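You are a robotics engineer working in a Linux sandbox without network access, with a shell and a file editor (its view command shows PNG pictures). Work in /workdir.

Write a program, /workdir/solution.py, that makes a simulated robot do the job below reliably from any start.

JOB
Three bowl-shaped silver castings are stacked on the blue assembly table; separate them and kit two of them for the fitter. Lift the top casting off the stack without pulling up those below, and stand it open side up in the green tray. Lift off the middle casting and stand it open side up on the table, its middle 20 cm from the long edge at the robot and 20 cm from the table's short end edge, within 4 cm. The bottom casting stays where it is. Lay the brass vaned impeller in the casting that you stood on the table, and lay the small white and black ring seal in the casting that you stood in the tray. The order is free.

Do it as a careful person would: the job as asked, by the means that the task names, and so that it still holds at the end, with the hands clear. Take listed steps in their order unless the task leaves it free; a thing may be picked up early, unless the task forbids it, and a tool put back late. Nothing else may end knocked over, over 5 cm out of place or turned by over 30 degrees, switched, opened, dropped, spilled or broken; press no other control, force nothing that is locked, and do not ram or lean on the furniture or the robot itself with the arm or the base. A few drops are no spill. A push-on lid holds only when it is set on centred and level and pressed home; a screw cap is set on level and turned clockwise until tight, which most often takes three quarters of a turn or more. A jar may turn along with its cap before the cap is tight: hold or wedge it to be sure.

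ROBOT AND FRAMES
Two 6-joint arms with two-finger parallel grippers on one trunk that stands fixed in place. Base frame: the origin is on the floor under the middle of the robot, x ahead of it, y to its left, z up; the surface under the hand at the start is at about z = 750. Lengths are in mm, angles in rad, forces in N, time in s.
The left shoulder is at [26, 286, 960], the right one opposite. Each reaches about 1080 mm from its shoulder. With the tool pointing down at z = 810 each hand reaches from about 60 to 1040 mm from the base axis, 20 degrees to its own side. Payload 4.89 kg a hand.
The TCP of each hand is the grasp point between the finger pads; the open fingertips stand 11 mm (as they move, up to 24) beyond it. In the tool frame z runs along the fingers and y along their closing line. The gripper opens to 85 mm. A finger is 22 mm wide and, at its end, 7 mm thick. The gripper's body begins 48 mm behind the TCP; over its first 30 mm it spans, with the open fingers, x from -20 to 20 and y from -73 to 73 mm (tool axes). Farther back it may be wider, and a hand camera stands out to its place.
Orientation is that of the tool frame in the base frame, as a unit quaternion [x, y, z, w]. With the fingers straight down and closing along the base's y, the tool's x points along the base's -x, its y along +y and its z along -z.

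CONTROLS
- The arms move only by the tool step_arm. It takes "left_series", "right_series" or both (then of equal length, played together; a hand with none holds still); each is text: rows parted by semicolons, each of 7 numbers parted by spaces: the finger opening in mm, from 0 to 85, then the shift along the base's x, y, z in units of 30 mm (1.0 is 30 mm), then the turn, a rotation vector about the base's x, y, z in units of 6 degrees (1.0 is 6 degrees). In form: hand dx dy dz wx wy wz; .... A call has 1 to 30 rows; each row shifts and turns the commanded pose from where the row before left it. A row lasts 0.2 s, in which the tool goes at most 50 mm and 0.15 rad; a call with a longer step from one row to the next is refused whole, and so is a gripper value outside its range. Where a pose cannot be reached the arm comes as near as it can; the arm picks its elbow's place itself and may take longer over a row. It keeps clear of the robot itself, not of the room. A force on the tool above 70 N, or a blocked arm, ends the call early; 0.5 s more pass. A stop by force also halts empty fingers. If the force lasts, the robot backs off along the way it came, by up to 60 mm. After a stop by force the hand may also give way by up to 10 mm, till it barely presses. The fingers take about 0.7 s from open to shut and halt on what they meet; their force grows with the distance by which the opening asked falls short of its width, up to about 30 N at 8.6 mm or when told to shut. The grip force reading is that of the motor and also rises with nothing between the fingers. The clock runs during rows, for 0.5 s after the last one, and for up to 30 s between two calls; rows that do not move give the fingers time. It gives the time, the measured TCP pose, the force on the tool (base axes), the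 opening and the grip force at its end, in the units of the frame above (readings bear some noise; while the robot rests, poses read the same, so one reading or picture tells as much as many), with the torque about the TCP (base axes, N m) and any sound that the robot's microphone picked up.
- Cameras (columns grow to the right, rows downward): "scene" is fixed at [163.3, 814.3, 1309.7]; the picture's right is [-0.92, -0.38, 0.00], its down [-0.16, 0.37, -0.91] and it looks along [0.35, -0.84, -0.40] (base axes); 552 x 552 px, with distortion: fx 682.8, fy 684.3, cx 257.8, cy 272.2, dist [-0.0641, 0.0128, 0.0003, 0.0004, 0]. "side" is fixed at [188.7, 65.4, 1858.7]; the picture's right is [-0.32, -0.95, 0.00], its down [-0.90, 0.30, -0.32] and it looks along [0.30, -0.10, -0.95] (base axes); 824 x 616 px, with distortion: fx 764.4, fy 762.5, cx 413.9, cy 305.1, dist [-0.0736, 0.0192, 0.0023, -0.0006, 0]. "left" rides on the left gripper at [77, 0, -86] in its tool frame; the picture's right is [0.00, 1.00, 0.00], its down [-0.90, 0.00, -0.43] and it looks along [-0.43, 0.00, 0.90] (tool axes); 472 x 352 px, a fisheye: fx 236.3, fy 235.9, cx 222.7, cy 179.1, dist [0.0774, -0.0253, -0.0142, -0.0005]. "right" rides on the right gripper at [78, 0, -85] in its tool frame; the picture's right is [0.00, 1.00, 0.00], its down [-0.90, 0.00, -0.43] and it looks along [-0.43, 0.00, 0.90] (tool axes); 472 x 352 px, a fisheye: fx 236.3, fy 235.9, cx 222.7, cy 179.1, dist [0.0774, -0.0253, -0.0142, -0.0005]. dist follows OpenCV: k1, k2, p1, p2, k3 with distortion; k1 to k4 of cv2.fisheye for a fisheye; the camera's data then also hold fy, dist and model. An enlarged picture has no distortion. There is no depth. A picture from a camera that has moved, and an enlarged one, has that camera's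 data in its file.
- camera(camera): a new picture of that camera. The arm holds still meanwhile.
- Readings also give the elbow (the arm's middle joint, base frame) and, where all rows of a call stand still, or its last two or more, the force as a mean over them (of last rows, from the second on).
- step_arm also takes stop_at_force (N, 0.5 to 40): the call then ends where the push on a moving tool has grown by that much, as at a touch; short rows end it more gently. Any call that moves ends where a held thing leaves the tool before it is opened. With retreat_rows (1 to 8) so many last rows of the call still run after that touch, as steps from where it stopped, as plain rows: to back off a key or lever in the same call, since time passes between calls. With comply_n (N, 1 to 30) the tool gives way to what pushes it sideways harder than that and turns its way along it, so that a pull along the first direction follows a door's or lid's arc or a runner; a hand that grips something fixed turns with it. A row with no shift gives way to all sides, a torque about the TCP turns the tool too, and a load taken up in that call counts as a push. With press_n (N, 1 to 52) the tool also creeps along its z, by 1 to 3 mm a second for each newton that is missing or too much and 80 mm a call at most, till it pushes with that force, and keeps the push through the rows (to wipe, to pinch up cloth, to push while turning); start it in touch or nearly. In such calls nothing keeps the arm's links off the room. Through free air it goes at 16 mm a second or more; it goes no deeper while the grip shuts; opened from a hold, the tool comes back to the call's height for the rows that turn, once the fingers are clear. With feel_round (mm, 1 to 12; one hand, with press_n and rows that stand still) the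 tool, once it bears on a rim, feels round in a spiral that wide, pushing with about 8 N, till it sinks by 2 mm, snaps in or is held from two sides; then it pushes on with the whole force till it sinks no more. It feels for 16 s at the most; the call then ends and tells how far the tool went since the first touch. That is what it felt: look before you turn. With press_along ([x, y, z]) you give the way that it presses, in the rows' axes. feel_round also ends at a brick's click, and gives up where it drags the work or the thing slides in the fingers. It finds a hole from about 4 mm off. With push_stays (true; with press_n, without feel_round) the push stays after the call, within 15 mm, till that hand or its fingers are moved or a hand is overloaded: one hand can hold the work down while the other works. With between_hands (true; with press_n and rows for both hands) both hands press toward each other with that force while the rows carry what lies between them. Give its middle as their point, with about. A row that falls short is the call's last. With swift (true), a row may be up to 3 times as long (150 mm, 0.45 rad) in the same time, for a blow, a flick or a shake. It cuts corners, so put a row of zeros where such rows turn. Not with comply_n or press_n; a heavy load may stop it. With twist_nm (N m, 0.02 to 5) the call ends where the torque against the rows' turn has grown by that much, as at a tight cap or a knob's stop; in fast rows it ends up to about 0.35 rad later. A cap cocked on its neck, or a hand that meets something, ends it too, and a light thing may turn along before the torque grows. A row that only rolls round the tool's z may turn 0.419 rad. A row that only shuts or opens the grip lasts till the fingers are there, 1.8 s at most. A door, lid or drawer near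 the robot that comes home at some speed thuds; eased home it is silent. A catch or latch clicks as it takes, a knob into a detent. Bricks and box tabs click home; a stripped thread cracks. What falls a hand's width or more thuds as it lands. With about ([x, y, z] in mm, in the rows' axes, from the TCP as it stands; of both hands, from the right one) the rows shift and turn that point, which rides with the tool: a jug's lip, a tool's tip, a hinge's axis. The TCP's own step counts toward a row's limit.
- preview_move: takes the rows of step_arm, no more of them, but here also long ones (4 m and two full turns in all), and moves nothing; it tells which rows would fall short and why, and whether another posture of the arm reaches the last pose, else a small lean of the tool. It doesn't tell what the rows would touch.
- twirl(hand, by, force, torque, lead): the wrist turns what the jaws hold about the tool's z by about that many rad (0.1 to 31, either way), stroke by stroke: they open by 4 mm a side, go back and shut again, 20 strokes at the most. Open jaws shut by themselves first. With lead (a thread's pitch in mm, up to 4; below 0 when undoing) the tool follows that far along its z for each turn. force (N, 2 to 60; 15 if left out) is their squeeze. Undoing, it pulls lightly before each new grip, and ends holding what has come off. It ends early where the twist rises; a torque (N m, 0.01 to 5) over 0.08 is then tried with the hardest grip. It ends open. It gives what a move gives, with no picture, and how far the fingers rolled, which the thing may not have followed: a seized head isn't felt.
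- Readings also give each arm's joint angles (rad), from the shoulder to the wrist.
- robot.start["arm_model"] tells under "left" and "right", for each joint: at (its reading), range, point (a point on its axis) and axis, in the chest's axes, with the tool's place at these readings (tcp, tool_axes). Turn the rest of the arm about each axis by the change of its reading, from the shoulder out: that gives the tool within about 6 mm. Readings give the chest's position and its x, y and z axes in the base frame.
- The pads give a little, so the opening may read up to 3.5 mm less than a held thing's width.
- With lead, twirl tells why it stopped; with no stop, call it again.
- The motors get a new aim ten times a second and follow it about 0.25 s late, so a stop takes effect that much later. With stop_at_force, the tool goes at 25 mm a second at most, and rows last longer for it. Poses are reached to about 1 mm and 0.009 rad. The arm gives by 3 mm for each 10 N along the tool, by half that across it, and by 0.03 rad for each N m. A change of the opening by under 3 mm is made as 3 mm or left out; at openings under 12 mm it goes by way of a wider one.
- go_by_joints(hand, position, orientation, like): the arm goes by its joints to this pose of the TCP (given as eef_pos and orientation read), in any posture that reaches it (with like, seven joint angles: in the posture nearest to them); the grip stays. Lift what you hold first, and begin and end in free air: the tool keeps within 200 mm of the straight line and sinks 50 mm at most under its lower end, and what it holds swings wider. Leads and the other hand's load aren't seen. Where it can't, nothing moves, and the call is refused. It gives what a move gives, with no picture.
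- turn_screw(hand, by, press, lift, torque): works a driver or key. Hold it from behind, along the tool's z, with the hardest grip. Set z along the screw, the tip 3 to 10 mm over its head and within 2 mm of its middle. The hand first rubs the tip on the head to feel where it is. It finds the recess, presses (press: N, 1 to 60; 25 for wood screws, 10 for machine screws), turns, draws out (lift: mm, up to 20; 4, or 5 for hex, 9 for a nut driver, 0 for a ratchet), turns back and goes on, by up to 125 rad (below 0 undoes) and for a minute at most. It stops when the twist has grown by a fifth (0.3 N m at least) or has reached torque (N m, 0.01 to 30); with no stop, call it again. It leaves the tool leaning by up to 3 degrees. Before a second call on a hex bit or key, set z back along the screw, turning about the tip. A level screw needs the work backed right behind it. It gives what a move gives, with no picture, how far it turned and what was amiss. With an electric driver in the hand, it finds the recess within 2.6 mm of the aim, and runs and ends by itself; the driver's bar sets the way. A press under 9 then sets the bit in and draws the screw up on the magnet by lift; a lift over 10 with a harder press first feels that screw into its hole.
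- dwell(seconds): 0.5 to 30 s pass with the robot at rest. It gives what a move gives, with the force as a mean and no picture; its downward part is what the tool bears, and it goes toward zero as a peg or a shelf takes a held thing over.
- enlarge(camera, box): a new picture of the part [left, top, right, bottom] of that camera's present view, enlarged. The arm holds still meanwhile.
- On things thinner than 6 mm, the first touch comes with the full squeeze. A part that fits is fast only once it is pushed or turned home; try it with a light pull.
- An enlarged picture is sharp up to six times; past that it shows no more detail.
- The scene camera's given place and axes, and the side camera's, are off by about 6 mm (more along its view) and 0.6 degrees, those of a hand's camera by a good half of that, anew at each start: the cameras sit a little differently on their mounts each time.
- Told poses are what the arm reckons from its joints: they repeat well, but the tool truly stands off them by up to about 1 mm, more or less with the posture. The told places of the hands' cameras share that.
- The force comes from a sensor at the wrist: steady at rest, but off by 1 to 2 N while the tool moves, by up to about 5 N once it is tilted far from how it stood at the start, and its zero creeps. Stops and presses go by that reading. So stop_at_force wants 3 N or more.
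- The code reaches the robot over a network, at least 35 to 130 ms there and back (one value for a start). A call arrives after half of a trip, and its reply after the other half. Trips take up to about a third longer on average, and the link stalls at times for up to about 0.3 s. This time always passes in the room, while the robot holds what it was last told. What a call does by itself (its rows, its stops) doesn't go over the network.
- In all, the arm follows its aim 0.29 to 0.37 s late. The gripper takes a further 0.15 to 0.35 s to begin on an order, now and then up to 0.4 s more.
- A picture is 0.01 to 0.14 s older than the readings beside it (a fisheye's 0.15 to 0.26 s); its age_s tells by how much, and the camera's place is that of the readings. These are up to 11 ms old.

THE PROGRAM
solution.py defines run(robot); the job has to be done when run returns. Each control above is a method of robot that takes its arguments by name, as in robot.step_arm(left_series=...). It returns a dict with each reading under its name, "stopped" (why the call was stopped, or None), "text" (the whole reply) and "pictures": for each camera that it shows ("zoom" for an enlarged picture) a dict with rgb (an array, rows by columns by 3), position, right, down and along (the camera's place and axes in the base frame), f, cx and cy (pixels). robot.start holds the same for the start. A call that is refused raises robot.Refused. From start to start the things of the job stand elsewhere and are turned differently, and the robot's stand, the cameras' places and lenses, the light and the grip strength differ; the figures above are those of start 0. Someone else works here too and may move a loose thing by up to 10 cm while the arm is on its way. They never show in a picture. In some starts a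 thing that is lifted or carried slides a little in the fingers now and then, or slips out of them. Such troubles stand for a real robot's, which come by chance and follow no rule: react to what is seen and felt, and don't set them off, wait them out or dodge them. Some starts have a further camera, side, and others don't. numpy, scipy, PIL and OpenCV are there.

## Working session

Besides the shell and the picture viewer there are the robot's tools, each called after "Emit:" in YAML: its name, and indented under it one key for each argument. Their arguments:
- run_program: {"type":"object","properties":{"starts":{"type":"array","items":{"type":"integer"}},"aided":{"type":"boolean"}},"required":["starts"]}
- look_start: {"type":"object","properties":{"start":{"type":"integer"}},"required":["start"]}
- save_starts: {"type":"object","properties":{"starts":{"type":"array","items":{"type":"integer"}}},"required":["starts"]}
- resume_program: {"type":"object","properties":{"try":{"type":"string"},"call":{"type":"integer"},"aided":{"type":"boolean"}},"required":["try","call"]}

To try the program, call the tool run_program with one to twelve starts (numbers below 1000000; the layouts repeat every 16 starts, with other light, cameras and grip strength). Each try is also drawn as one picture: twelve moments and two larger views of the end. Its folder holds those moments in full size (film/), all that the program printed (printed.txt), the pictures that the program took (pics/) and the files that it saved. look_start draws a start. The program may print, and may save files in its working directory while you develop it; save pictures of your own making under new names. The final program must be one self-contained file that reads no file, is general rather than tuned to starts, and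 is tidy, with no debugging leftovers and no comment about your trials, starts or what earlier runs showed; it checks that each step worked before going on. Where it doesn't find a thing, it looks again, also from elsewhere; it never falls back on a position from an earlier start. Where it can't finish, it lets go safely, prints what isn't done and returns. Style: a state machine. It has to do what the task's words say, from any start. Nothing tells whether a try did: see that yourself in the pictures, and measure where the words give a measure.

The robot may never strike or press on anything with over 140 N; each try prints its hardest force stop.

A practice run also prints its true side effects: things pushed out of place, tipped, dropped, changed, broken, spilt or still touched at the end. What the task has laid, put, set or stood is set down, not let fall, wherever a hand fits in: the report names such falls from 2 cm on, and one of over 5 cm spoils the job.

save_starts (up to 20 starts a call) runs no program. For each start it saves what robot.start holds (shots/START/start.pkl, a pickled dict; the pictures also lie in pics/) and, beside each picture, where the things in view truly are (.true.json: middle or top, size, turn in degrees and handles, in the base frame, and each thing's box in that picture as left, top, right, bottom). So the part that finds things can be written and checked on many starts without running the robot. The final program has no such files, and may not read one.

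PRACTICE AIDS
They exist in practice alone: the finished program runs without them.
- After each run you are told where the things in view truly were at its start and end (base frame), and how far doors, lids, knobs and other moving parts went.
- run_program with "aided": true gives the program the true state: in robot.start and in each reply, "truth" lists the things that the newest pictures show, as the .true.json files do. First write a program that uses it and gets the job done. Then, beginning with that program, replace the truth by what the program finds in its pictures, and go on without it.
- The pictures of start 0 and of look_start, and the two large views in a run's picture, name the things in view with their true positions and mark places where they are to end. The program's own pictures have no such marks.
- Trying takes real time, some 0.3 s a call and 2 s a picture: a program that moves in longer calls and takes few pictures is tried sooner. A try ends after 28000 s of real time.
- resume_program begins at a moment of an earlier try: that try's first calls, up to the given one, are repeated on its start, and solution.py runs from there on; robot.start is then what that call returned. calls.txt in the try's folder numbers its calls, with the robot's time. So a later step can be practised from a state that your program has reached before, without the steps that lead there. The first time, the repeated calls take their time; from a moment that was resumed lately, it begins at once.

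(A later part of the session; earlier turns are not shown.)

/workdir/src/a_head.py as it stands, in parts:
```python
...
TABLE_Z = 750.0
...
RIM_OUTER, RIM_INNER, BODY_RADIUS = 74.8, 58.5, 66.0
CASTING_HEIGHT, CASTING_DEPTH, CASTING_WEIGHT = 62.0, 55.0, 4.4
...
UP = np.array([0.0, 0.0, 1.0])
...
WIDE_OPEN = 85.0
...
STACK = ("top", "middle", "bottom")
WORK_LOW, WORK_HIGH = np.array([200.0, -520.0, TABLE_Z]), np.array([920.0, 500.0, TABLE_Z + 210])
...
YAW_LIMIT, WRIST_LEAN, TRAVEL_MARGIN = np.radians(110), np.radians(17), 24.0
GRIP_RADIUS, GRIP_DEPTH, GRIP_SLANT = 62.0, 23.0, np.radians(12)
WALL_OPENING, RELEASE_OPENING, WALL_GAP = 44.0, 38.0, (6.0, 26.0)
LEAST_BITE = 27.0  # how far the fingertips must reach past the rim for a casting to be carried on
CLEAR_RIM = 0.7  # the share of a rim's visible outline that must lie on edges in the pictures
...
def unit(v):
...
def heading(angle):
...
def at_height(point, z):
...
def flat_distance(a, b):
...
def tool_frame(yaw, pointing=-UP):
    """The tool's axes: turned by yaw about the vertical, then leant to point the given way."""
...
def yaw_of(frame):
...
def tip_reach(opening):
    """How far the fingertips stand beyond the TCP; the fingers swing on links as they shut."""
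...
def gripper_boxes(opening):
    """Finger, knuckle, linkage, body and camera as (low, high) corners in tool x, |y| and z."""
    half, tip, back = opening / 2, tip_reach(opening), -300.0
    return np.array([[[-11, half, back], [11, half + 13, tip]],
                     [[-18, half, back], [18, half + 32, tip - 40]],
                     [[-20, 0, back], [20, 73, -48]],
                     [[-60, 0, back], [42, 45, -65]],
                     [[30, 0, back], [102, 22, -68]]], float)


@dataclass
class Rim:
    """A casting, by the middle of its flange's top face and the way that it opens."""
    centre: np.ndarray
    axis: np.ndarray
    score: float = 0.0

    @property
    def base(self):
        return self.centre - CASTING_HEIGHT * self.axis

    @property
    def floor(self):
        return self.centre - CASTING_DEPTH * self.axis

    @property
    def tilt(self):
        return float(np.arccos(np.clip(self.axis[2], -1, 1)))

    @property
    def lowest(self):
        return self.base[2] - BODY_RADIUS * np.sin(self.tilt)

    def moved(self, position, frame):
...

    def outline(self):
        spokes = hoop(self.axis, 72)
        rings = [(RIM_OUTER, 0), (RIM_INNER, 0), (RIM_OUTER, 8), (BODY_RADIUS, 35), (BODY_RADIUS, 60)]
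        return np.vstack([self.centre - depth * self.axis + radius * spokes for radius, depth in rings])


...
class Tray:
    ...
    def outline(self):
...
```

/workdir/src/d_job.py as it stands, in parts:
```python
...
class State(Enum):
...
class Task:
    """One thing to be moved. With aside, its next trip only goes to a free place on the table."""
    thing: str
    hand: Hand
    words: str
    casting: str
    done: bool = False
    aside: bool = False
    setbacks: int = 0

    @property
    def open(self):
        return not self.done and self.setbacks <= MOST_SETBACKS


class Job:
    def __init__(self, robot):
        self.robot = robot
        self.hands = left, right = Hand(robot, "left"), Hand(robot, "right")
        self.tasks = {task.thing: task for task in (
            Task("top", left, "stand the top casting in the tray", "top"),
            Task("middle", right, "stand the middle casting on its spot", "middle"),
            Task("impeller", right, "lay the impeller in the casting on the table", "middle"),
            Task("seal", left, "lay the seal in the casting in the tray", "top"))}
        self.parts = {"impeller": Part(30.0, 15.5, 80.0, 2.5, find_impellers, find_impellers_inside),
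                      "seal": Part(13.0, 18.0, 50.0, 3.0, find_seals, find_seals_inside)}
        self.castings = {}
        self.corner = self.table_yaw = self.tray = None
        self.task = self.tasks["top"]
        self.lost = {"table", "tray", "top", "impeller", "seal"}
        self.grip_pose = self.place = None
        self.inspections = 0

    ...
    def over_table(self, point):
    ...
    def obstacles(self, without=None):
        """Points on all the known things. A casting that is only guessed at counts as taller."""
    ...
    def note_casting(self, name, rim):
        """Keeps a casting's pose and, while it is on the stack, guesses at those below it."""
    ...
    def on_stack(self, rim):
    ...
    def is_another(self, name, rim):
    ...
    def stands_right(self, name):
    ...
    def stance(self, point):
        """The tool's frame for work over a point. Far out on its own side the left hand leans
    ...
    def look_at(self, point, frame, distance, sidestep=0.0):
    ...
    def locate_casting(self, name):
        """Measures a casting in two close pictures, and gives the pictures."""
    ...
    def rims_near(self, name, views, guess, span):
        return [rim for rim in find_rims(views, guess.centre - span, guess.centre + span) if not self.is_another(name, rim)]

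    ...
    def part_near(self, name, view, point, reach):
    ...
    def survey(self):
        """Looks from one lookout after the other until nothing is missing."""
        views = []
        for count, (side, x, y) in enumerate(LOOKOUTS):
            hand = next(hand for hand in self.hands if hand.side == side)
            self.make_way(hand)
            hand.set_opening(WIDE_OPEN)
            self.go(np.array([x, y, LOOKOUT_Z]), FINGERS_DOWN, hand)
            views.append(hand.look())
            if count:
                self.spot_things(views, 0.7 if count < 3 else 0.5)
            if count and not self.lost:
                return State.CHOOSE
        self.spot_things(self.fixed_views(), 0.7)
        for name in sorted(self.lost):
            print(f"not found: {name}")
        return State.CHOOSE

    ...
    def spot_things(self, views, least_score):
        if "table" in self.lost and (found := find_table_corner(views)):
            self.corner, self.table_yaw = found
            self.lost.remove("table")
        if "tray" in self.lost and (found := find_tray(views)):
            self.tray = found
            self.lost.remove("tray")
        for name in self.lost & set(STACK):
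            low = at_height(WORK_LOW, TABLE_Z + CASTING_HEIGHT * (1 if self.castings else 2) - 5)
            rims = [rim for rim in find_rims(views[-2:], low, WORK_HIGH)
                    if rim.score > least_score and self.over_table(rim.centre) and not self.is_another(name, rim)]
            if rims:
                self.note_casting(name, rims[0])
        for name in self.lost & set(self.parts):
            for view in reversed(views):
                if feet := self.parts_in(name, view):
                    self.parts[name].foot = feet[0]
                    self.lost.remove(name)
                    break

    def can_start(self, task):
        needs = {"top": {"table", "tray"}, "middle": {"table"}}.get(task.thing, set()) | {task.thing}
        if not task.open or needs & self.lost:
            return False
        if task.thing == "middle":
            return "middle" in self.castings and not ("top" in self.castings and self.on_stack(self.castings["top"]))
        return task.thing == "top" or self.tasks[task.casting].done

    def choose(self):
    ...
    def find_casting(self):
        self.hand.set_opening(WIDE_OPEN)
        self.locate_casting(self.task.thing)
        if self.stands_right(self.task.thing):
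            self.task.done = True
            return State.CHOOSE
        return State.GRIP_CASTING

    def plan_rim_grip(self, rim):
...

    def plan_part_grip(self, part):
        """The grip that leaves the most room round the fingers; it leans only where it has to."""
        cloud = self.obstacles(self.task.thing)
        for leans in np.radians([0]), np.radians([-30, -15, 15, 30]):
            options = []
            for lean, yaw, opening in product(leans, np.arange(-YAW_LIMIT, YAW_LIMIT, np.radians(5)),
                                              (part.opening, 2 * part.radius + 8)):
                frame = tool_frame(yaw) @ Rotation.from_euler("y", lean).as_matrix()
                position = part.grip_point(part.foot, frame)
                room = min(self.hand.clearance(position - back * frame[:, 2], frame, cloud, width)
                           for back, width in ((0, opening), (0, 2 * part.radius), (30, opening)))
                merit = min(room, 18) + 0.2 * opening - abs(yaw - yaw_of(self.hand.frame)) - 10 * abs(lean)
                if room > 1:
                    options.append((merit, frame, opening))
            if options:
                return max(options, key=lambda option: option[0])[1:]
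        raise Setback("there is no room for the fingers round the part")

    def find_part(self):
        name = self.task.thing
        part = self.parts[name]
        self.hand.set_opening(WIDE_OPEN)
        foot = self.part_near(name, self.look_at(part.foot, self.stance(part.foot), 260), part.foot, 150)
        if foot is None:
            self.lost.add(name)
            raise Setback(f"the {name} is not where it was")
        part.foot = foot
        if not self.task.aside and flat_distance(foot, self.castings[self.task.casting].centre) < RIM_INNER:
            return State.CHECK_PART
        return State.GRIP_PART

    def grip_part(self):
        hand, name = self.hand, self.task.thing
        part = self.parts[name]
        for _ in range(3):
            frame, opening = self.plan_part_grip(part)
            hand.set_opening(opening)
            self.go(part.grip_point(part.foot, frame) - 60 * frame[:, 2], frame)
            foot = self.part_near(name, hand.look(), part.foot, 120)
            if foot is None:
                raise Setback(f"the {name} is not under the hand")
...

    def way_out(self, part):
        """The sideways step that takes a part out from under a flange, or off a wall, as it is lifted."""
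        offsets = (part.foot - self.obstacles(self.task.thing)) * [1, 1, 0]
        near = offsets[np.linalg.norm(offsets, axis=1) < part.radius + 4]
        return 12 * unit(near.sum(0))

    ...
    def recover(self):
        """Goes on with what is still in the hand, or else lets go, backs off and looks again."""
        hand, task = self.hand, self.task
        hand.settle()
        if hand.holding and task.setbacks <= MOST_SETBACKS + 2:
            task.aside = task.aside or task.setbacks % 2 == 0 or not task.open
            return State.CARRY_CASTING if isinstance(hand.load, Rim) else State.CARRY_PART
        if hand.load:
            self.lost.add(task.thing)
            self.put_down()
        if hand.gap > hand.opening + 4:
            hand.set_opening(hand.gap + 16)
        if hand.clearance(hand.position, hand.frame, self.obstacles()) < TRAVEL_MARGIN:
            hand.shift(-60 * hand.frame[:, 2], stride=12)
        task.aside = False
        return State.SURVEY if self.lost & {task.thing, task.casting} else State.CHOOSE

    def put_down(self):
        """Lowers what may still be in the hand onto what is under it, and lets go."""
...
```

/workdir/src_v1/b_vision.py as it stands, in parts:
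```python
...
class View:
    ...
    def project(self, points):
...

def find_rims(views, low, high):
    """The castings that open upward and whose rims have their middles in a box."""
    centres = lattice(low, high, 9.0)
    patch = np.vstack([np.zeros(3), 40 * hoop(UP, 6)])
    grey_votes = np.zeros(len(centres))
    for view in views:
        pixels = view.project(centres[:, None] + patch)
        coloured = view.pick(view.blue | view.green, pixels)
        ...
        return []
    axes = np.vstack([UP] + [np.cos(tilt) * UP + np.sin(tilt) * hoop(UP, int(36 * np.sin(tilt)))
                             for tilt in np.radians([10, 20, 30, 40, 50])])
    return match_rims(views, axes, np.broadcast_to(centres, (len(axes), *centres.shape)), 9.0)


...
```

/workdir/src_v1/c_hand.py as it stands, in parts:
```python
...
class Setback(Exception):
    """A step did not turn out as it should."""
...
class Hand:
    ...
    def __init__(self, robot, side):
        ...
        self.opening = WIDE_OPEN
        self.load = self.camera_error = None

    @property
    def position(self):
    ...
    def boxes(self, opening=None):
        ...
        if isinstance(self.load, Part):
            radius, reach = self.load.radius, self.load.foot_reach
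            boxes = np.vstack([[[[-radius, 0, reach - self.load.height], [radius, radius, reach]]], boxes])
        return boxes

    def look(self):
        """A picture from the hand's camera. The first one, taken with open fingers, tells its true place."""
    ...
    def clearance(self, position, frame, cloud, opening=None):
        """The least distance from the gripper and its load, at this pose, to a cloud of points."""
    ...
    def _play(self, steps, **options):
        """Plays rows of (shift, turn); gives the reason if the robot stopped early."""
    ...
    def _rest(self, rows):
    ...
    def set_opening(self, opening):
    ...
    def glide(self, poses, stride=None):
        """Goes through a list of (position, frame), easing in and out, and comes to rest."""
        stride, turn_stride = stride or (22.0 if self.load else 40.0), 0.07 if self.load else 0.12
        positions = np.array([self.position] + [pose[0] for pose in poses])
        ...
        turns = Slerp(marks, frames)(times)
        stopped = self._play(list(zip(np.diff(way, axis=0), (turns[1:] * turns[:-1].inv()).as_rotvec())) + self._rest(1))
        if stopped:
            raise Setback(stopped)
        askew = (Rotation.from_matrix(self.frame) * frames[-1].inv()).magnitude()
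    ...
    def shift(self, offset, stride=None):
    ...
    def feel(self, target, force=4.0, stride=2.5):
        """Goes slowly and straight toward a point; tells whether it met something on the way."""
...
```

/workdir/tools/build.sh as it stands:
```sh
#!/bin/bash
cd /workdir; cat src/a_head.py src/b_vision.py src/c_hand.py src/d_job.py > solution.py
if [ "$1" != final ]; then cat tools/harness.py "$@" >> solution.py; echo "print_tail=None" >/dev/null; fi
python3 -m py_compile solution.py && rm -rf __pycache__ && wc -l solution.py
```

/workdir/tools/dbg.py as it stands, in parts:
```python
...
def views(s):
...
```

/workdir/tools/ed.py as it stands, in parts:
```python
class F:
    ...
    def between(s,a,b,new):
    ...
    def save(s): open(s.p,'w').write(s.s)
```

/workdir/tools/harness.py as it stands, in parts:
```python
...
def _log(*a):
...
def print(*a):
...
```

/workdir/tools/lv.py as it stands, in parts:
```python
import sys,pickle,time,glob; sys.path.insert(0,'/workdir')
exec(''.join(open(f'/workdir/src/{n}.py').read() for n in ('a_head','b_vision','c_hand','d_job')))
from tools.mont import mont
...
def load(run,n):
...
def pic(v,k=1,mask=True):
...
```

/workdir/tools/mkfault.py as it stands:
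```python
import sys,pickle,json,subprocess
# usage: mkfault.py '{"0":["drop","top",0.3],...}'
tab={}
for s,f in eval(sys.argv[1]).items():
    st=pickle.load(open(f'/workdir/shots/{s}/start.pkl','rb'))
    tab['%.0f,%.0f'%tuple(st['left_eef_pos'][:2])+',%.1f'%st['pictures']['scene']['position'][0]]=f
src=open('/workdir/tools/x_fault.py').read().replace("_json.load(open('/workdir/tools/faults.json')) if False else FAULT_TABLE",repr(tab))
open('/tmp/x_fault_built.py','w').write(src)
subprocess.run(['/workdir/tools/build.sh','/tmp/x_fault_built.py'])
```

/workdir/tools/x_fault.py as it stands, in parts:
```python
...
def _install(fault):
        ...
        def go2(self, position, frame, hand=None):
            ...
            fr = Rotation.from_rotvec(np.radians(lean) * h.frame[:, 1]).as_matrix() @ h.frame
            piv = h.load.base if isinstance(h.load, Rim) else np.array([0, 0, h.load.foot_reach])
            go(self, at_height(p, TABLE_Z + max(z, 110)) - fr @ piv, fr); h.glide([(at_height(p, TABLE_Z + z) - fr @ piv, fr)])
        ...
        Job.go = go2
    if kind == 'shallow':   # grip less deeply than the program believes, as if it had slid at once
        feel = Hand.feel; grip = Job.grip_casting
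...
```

```bash
cd /workdir; for s in 17 26 6; do awk '/> CARRY_PART/{p=1} /> CHECK_PART/{p=0} p' runs/011_start$s/log.txt | cut -c1-120; done | grep -v -E 'track_rim|cam'; awk '/> GRIP_PART impeller/{p=1} /> CARRY_PART/{p=0} p' runs/012_start8/log.txt | cut -c1-150 | grep -v refine | head -24;  awk '/> GRIP_PART impeller/{p=1} /> RECOVER/{p=0} p' runs/012_start9/log.txt | cut -c1-150 | grep -v refine | head -14
```

```text
  > CARRY_PART impeller t146
      #77 t150.4 r [ 451.3 -215.9  861.5] F [0.3, 1.0, -0.9] gap 58.4  
  > LAY_PART impeller t150
      #79 t154.3 r [ 451.2 -215.9  794.1] F [-0.1, 0.9, -0.2] gap 58.4 4.0 
      #80 t156.8 r [ 451.6 -214.5  784.4] F [0.1, 2.5, -0.5] gap 58.4 3.5 stopped in row 9 (right hand): the force on th
      #81 t158.8 r [ 451.4 -214.5  785.1] F [0.2, 0.7, 1.8] gap 67.5  
      #82 t161.5 r [ 450.9 -214.8  864.4] F [-0.1, 0.5, -0.4] gap 67.5  
  > CARRY_PART seal t189
      #98 t195.1 l [572.5 287.8 873.5] F [-0.1, 0.2, 0.2] gap 25.3  
  > LAY_PART seal t195
      #100 t199.0 l [573.2 288.8 806.3] F [-0.1, 0.6, 0.5] gap 25.3 4.0 
      #101 t202.4 l [572.6 288.9 790.6] F [0.0, 0.1, 1.3] gap 25.3 3.5 stopped in row 14 (left hand): the force on the t
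      #102 t204.2 l [572.6 288.9 790.6] F [-0.2, 0.1, 0.4] gap 34.7  
      #103 t207.0 l [572.4 288.7 870.1] F [-0.3, 0.5, 0.0] gap 34.7  
  > CARRY_PART impeller t144
      #77 t149.2 r [ 447.6 -269.   861.3] F [-0.4, 1.0, -1.5] gap 59.6  
  > LAY_PART impeller t149
      #79 t153.0 r [ 448.2 -269.1  794.9] F [-0.2, 0.9, -0.7] gap 59.6 4.0 
      #80 t155.5 r [ 447.4 -269.4  784.9] F [-0.2, 0.7, -0.9] gap 59.6 3.5 stopped in row 10 (right hand): the force on 
      #81 t157.2 r [ 447.5 -269.2  784.9] F [-0.1, 0.9, 0.7] gap 68.5  
      #82 t159.9 r [ 447.  -269.2  864.6] F [0.2, 0.4, -0.4] gap 68.5  
  > CARRY_PART seal t187
      #98 t190.4 l [485.6 257.7 872.7] F [0.1, 0.2, 0.0] gap 26.0  
  > LAY_PART seal t190
      #100 t194.2 l [486.3 257.6 807.1] F [0.1, 0.4, 0.8] gap 26.0 4.0 
      #101 t197.2 l [486.1 257.9 792.4] F [0.5, 0.0, 1.8] gap 26.0 3.5 stopped in row 12 (left hand): the force on the t
      #102 t198.9 l [486.1 257.9 792.4] F [0.4, 0.2, 0.9] gap 34.9  
      #103 t201.6 l [486.1 257.7 872.3] F [0.0, 0.3, 0.4] gap 34.9  
  > CARRY_PART impeller t146
      #77 t148.6 r [ 550.9 -223.3  862.1] F [-0.8, -0.2, -1.2] gap 59.2  
  > LAY_PART impeller t149
      #79 t152.5 r [ 550.8 -223.   794.5] F [0.0, -0.6, -0.7] gap 58.8 4.0 
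      #80 t154.9 r [ 551.1 -222.9  784.6] F [-0.3, 1.1, -0.3] gap 58.8 3.5 stopped in row 8 (right hand): the force on t
      #81 t156.6 r [ 551.1 -222.9  784.8] F [-0.2, -0.3, 0.9] gap 68.0  
      #82 t159.3 r [ 550.8 -223.2  864.2] F [-0.3, -0.7, -0.4] gap 68.0  
  > CARRY_PART seal t187
      #98 t191.1 l [728.5 301.  873.2] F [-0.8, 0.0, 0.2] gap 24.0  
  > LAY_PART seal t191
      #100 t195.0 l [728.5 300.9 805.9] F [-0.4, 0.4, 0.5] gap 24.0 4.0 
      #101 t197.9 l [728.3 301.  792. ] F [-0.3, 0.1, 1.0] gap 24.0 3.5 stopped in row 11 (left hand): the force on the 
      #102 t199.7 l [728.3 301.1 792. ] F [-0.5, 0.1, 0.4] gap 33.2  
      #103 t202.6 l [728.  301.  872.2] F [-0.4, -0.1, 0.1] gap 33.2  
  > GRIP_PART impeller t185
      #98 t186.4 r [ 399.3 -223.1  918.3] F [0.3, 0.2, -0.2] gap 80.0  
      #99 t188.4 r [ 375.4 -224.5  832. ] F [0.3, -0.2, 0.5] gap 80.0  
      #100 cam right vol:698,349,785/0 vol:500,-218,781/0 bra:374,-226,758/0 sha:397,39,759/0 vol:520,1,781/0
    find_impellers(1) 0.0s: [(array([ 376.2, -224.6,  750. ]), 0.9, array([2.2, 1.4, 0. ]))]
      #101 t190.1 r [ 376.4 -225.4  826.9] F [0.3, -0.2, 0.2] gap 80.0  
      #102 t194.0 r [ 376.6 -225.1  770.6] F [0.2, -0.2, 0.4] gap 80.0 5.0 
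      #103 t196.0 r [ 376.5 -224.6  771.9] F [-0.9, -0.1, 4.3] gap 46.0  
!!! GRIP_PART (impeller): the fingers shut to 46 mm, which is not the impeller
  > RECOVER impeller t196
      #104 t197.3 r [ 376.5 -224.6  771.9] F [-1.0, -0.1, 4.1] gap 46.0  
      #105 t199.9 r [ 376.  -225.   830.5] F [0.0, 0.1, -0.1] gap 46.0  
  > CHOOSE impeller t200
  > FIND_PART impeller t200
      #106 t202.1 r [ 376.  -225.   830.5] F [0.1, -0.2, 0.0] gap 84.8  
      #107 t204.1 r [ 401.1 -225.4  919. ] F [0.1, -0.1, -0.3] gap 84.8  
      #108 cam right vol:698,349,785/0 vol:500,-218,781/0 bra:360,-140,758/0 sha:397,39,759/0 vol:520,1,781/0
    find_impellers(1) 0.0s: [(array([ 360.3, -139. ,  750. ]), 0.99, array([0.3, 1. , 0. ]))]
    find_impellers(1) 0.0s: [(array([ 357.5, -145.6,  769.1]), 0.9, array([-2.5, -5.6, 19.1]))]
    find_impellers(1) 0.0s: [(array([ 359.2, -141.7,  757.7]), 0.97, array([-0.8, -1.7,  7.7]))]
  > GRIP_PART impeller t204
      #109 t206.0 r [ 400.9 -224.9  918.9] F [0.1, 0.0, -0.5] gap 80.0  
      #110 t208.2 r [ 360.4 -139.4  831.3] F [0.0, -0.5, 0.6] gap 80.0  
      #111 cam right vol:698,349,785/0 vol:500,-218,781/0 bra:360,-140,758/0 sha:397,39,759/0 vol:520,1,781/0
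  > GRIP_PART impeller t181
      #96 t183.3 r [ 333.1 -178.   918.8] F [0.8, 0.0, 0.2] gap 80.3  
      #97 t185.2 r [ 304.3 -179.2  831.4] F [0.9, 0.0, 1.0] gap 80.3  
      #98 cam right vol:398,228,785/0 vol:452,-268,781/0 bra:305,-180,758/0 sha:292,2,759/0 vol:471,-51,781/0 fin:394,236,770/0
    find_impellers(1) 0.0s: [(array([ 306.6, -179.3,  750. ]), 0.9, array([1.6, 0.7, 0. ]))]
      #99 t186.9 r [ 307.  -179.4  826.1] F [0.8, 0.1, 1.2] gap 80.3  
      #100 t190.8 r [ 307.3 -179.3  778.1] F [0.9, 0.1, 1.6] gap 80.3 5.0 stopped in row 16 (right hand): the force on the tool changed by as much as 
!!! GRIP_PART (impeller): the fingers met something on the way down
  > GRIP_PART impeller t198
      #106 t200.2 r [ 332.1 -179.1  918.1] F [0.5, 0.6, 0.3] gap 80.3  
      #107 t202.2 r [ 331.4 -223.2  831.8] F [0.6, 0.5, 0.6] gap 80.3  
      #108 cam right vol:398,228,785/0 vol:452,-268,781/0 bra:331,-224,758/0 sha:292,2,759/0 vol:471,-51,781/0
    find_impellers(1) 0.0s: [(array([ 333. , -223.8,  750. ]), 0.91, array([2. , 0.2, 0. ]))]
      #109 t203.9 r [ 333.1 -223.7  826.5] F [0.4, 0.1, 0.9] gap 80.3  
```

```bash
cd /workdir; cat > /tmp/v.py <<'EOF'
exec(open('/workdir/tools/lv.py').read())
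ims=[]
for run,n in (('012_start8',100),('012_start9',98),('012_start8',108)):
    v=load(run,n); t=[t for t in v.truth if t['name'].startswith('brass')][0]
    c=v.project(np.array(t['centre'],float)).astype(int); im=pic(v,1,False)
    ims.append(cv2.resize(im[max(c[1]-55,0):c[1]+55,max(c[0]-55,0):c[0]+55],(440,440),interpolation=cv2.INTER_CUBIC))
    print(t)
cv2.imwrite('/workdir/v/a.png',np.hstack(ims))
EOF
python3 /tmp/v.py
```

```text
{'name': 'brass impeller', 'centre': [374.0, -226.0, 758.0], 'size': [60.0, 60.0, 16.0], 'yaw': 168.0, 'tilt': 0, 'foot_top_z': [750.0, 765.0]}
{'name': 'brass impeller', 'centre': [305.0, -180.0, 758.0], 'size': [60.0, 60.0, 16.0], 'yaw': 120.0, 'tilt': 0, 'foot_top_z': [750.0, 765.0]}
{'name': 'brass impeller', 'centre': [360.0, -140.0, 758.0], 'size': [60.0, 60.0, 16.0], 'yaw': 176.0, 'tilt': 0, 'foot_top_z': [750.0, 765.0]}
```

View /workdir/v/a.png

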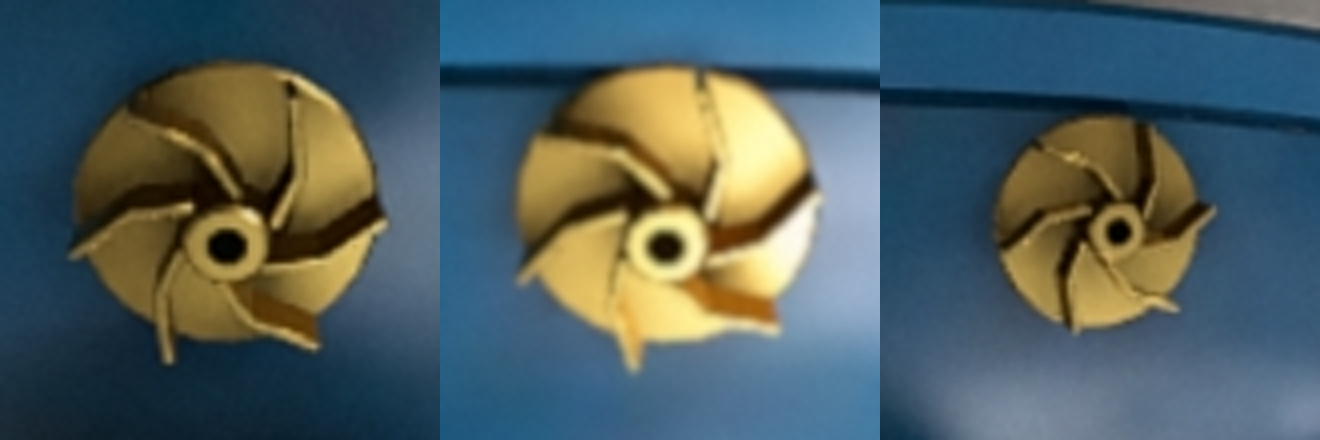

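```bash
cd /workdir; rm -rf src_v2; cp -r src src_v2; cat > /tmp/e3.py <<'EOF'
import sys; sys.path.insert(0,'/workdir')
from tools.ed import F
a=F('a_head')
a.sub('''    """Finger, knuckle, linkage, body and camera as (low, high) corners in tool x, |y| and z."""''','''    """Finger, its root, knuckle, linkage, body and camera as (low, high) corners in tool x, |y| and z."""''')
a.sub('''                     [[-18, half, back], [18, half + 32, tip - 40]],
''','''                     [[-18, half, back], [18, half + 20, tip - 37]],
                     [[-14, half, back], [14, half + 32, tip - 45]],
''')
a.sub('''rings = [(RIM_OUTER, 0), (RIM_INNER, 0), (RIM_OUTER, 8), (BODY_RADIUS, 35), (BODY_RADIUS, 60)]''',
 '''rings = [(RIM_OUTER, 0), (RIM_OUTER, 8), (BODY_RADIUS, 35), (BODY_RADIUS, 60), (RIM_INNER, 0), (RIM_INNER, 48)]''')
a.save()
b=F('b_vision')
b.sub('def find_rims(views, low, high):','def find_rims(views, low, high, steepest=STEEP):')
b.sub('''for tilt in np.radians([10, 20, 30, 40, 50])])''','''for tilt in np.radians(np.arange(10, np.degrees(steepest) + 5, 10))])''')
b.sub('''"""The castings that open upward and whose rims have their middles in a box."""''','''"""The castings whose rims have their middles in a box and tilt by no more than steepest."""''')
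b.save()
a=F('a_head'); a.sub('LEAST_BITE =','STEEP, ON_ITS_SIDE = np.radians(50), np.radians(80)\nLEAST_BITE =').save()
c=F('c_hand')
c.between('@dataclass\nclass Part:','    def outline(self):','''@dataclass
class Part:
    """A small round part: its size, how it is found, where its foot was last seen and, while it is
    held, where its foot is in the tool's frame."""
    radius: float
    height: float
    opening: float
    find: object
    find_inside: object
    foot: object = None
    hold: object = None

    @property
    def squeeze(self):
        """The opening that gives the full grip and yet keeps empty fingers off the table."""
        return 0.0 if self.radius < 20 else 2 * self.radius - 14

    def grip_point(self, foot, frame, hold=None):
        """Where the TCP is when it holds the part with its foot here; leaning fingers stay higher."""
        return foot - frame @ (self.hold if hold is None else hold) + 11 * abs(frame[2, 0]) * UP

''')
c.sub('''            radius, reach = self.load.radius, self.load.foot_reach
''','''            radius, reach = self.load.radius + abs(self.load.hold[0]), self.load.hold[2]
''')
c.sub('''        self.load = self.camera_error = None
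''','''        self.load = self.camera_error = None
        self.wary = False
''')
c.sub('''        """Goes through a list of (position, frame), easing in and out, and comes to rest."""
''','''        """Goes through a list of (position, frame), easing in and out, and comes to rest. A hand that
        has once run into something is wary: it goes slowly from then on, and stops at a light push."""
''')
c.sub('''        stopped = self._play(list(zip(np.diff(way, axis=0), (turns[1:] * turns[:-1].inv()).as_rotvec())) + self._rest(1))
        if stopped:
''','''        steps = list(zip(np.diff(way, axis=0), (turns[1:] * turns[:-1].inv()).as_rotvec()))
        if stopped := self._play(steps + self._rest(1), **({"stop_at_force": 15.0} if self.wary else {})):
            self.wary |= self.holding or not self.load
''')
c.save()
f=F('d_job')
f.sub('''    """One thing to be moved. With aside, its next trip only goes to a free place on the table."""''',
'''    """One thing to be moved. With aside, its next trip only goes to a free place on the table.
    A thing that fell is taken up and set down properly even if it fell into its place."""''')
f.sub('''    aside: bool = False
''','''    aside: bool = False
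    fell: bool = False
''')
f.sub('Part(30.0, 15.5, 80.0, 2.5, ','Part(30.0, 15.5, 80.0, ').sub('Part(13.0, 18.0, 50.0, 3.0, ','Part(13.0, 18.0, 50.0, ')
f.sub('''        return [rim for rim in find_rims(views, guess.centre - span, guess.centre + span) if not self.is_another(name, rim)]''',
'''        rims = find_rims(views, guess.centre - span, guess.centre + span, max(STEEP, guess.tilt + 0.2))
        return [rim for rim in rims if not self.is_another(name, rim)]''')
f.sub('''                self.spot_things(views, 0.7 if count < 3 else 0.5)
''','''                self.spot_things(views, 0.7 if count < 3 else 0.55)
''')
f.between('''        for name in self.lost & set(STACK):''','''        for name in self.lost & set(self.parts):''','''        for name in self.lost & set(STACK):
            low = at_height(WORK_LOW, TABLE_Z + CASTING_HEIGHT * (1 if self.castings else 2) - 5)
            searches = [(views[-2:], STEEP)] + [([view], ON_ITS_SIDE) for view in views[-2:] if self.castings]
            rims = (rim for seen, steepest in searches for rim in find_rims(seen, low, WORK_HIGH, steepest)
                    if rim.score > least_score and self.over_table(rim.centre) and not self.is_another(name, rim))
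            if rim := next(rims, None):
                self.note_casting(name, rim)
''')
f.sub('''        needs = {"top": {"table", "tray"}, "middle": {"table"}}.get(task.thing, set()) | {task.thing}
        if not task.open or needs & self.lost:
            return False
        if task.thing == "middle":
            return "middle" in self.castings and not ("top" in self.castings and self.on_stack(self.castings["top"]))
''','''        """Nothing is carried about while it is not known where a casting lies."""
        if not task.open or self.lost & {task.thing, "table", "top", "middle"}:
            return False
        if task.thing == "middle":
            return not self.on_stack(self.castings["top"])
''')
f.sub('''        return task.thing == "top" or self.tasks[task.casting].done
''','''        return "tray" not in self.lost if task.thing == "top" else self.tasks[task.casting].done
''')
f.sub('''        self.locate_casting(self.task.thing)
        if self.stands_right(self.task.thing):
            self.task.done = True
            return State.CHOOSE
        return State.GRIP_CASTING
''','''        self.hand.wary |= self.castings[self.task.thing].tilt > STEEP
        self.locate_casting(self.task.thing)
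        self.task.done = self.stands_right(self.task.thing) and not self.task.fell
        self.task.fell = False
        return State.CHOOSE if self.task.done else State.GRIP_CASTING
''')
f.between('    def plan_part_grip(self, part):','    def way_out','''    def plan_part_grip(self, part):
        """The grip that leaves the most room round the fingers. Only where there is none does it take
        the part higher up, off its middle or leaning."""
        cloud = self.obstacles(self.task.thing)
        cloud = cloud[np.linalg.norm(cloud - part.foot, axis=1) < 200]
        yaws = np.arange(-YAW_LIMIT, YAW_LIMIT, np.radians(5))
        openings = (part.opening, 2 * part.radius + 7)
        for leans, offsets, heights in ([0], [0], [2.7]), ([0], [0, -6, 6], [10]), ([-0.5, -0.25, 0.25, 0.5], [0, -6, 6], [4]):
            options = []
            for lean, offset, height, yaw, opening in product(leans, offsets, heights, yaws, openings):
                frame = tool_frame(yaw) @ Rotation.from_euler("y", lean).as_matrix()
                hold = np.array([offset, 0, tip_reach(2 * part.radius) + height])
                position = part.grip_point(part.foot, frame, hold)
                room = min(self.hand.clearance(position - back * frame[:, 2], frame, cloud, width)
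                           for back, width in ((0, opening), (0, 2 * part.radius), (30, opening)))
                merit = min(room, 18) + 0.2 * opening - abs(yaw - yaw_of(self.hand.frame)) - 10 * abs(lean) - abs(offset) / 3
                if room > 1:
                    options.append((merit, frame, opening, hold))
            if options:
                return max(options, key=lambda option: option[0])[1:]
        raise Setback("there is no room for the fingers round the part")

    def find_part(self):
        task = self.task
        part = self.parts[task.thing]
        self.hand.set_opening(WIDE_OPEN)
        foot = self.part_near(task.thing, self.look_at(part.foot, self.stance(part.foot), 260), part.foot, 150)
        if foot is None:
            self.lost.add(task.thing)
            raise Setback(f"the {task.thing} is not where it was")
        part.foot = foot
        in_place = not (task.aside or task.fell) and flat_distance(foot, self.castings[task.casting].centre) < RIM_INNER
        task.fell = False
        return State.CHECK_PART if in_place else State.GRIP_PART

    def grip_part(self):
        hand, name = self.hand, self.task.thing
        part = self.parts[name]
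        for _ in range(3):
            frame, opening, part.hold = self.plan_part_grip(part)
            hand.set_opening(opening)
            self.go(part.grip_point(part.foot, frame) - 60 * frame[:, 2], frame)
            foot = self.part_near(name, hand.look(), part.foot, 120)
            if foot is None:
                raise Setback(f"the {name} is not under the hand")
            moved, part.foot = flat_distance(foot, part.foot), foot
            if moved < 8:
                break
        else:
            raise Setback(f"the {name} does not keep still")
        position = part.grip_point(part.foot, frame)
        hand.glide([(position - 55 * frame[:, 2], frame)])
        if hand.feel(position, force=5.0, stride=3.5) and hand.position[2] > position[2] + 2:
            raise Setback("the fingers met something on the way down")
        hand.set_opening(part.squeeze)
        if not part.squeeze + 4 < hand.gap < 2 * part.radius + 7:
            raise Setback(f"the fingers shut to {hand.gap:.0f} mm, which is not the {name}")
        way_out = self.way_out(part)
        hand.load, part.foot = part, None
        self.task.aside |= frame[2, 2] > -0.99
        hand.shift(way_out - 25 * frame[:, 2], stride=8)
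        return State.CARRY_PART

''')
f.sub('''        if hand.load:
            self.lost.add(task.thing)
            self.put_down()
''','''        if hand.load:
            self.lost.add(task.thing)
            task.fell = True
            self.put_down()
''')
f.save()
x=F('/workdir/tools/x_fault.py')
x.sub("np.array([0, 0, h.load.foot_reach])","h.load.hold")
x.sub("    if kind == 'shallow':","""    if kind == 'side':      # lay the casting on its side, opening toward a heading
        go = Job.go
        def go2(self, position, frame, hand=None):
            h = hand or self.hand
            if not (left[0] and h.load and self.task.thing == thing): return go(self, position, frame, hand)
            left[0] -= 1
            dx, dy, deg = fault[2]
            axis = unit(heading(np.radians(deg)) + 0.17 * UP); out = unit(UP - axis * axis[2])
            z = -(np.cos(GRIP_SLANT) * axis + np.sin(GRIP_SLANT) * out); y = np.sin(GRIP_SLANT) * axis - np.cos(GRIP_SLANT) * out
            y = y * (1 if h.load.centre[1] > 0 else -1)
            fr = np.column_stack([np.cross(y, z), y, z]); c = at_height(self.castings['bottom'].centre + [dx, dy, 0], TABLE_Z + 90)
            _log('FAULT yaw', np.degrees(yaw_of(fr)))
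            go(self, c - fr @ h.load.centre, fr); h.feel(h.position - 25 * UP)
            keep = h.opening; h.opening = 44; h._play(h._rest(5)); h.shift(-70 * h.frame[:, 2], stride=8); h.shift(100 * UP); h.opening = keep; h._play(h._rest(5)); _log('FAULT dropped')
            raise Setback('injected drop')
        Job.go = go2
    if kind == 'shallow':""")
x.save()
EOF
python3 /tmp/e3.py; python3 tools/mkfault.py '{0:["dropat","impeller",["middle",0,0,75,0]],2:["drop","top",0.4],4:["dropat","seal",["bottom",0,0,75,0]],5:["drop","top",0.9],8:["dropat","seal",["bottom",25,20,60,40]],9:["dropat","seal",["top",10,-30,70,0]],11:["dropat","seal",["tray",95,40,60,0]],13:["dropat","impeller",["bottom",12,0,70,0]],14:["side","top",[60,-200,-120]],16:["side","middle",[0,-190,180]],18:["side","top",[150,-120,-60]],20:["dropat","impeller",["middle",0,60,75,0]]}'
```

```text
1481 solution.py
```

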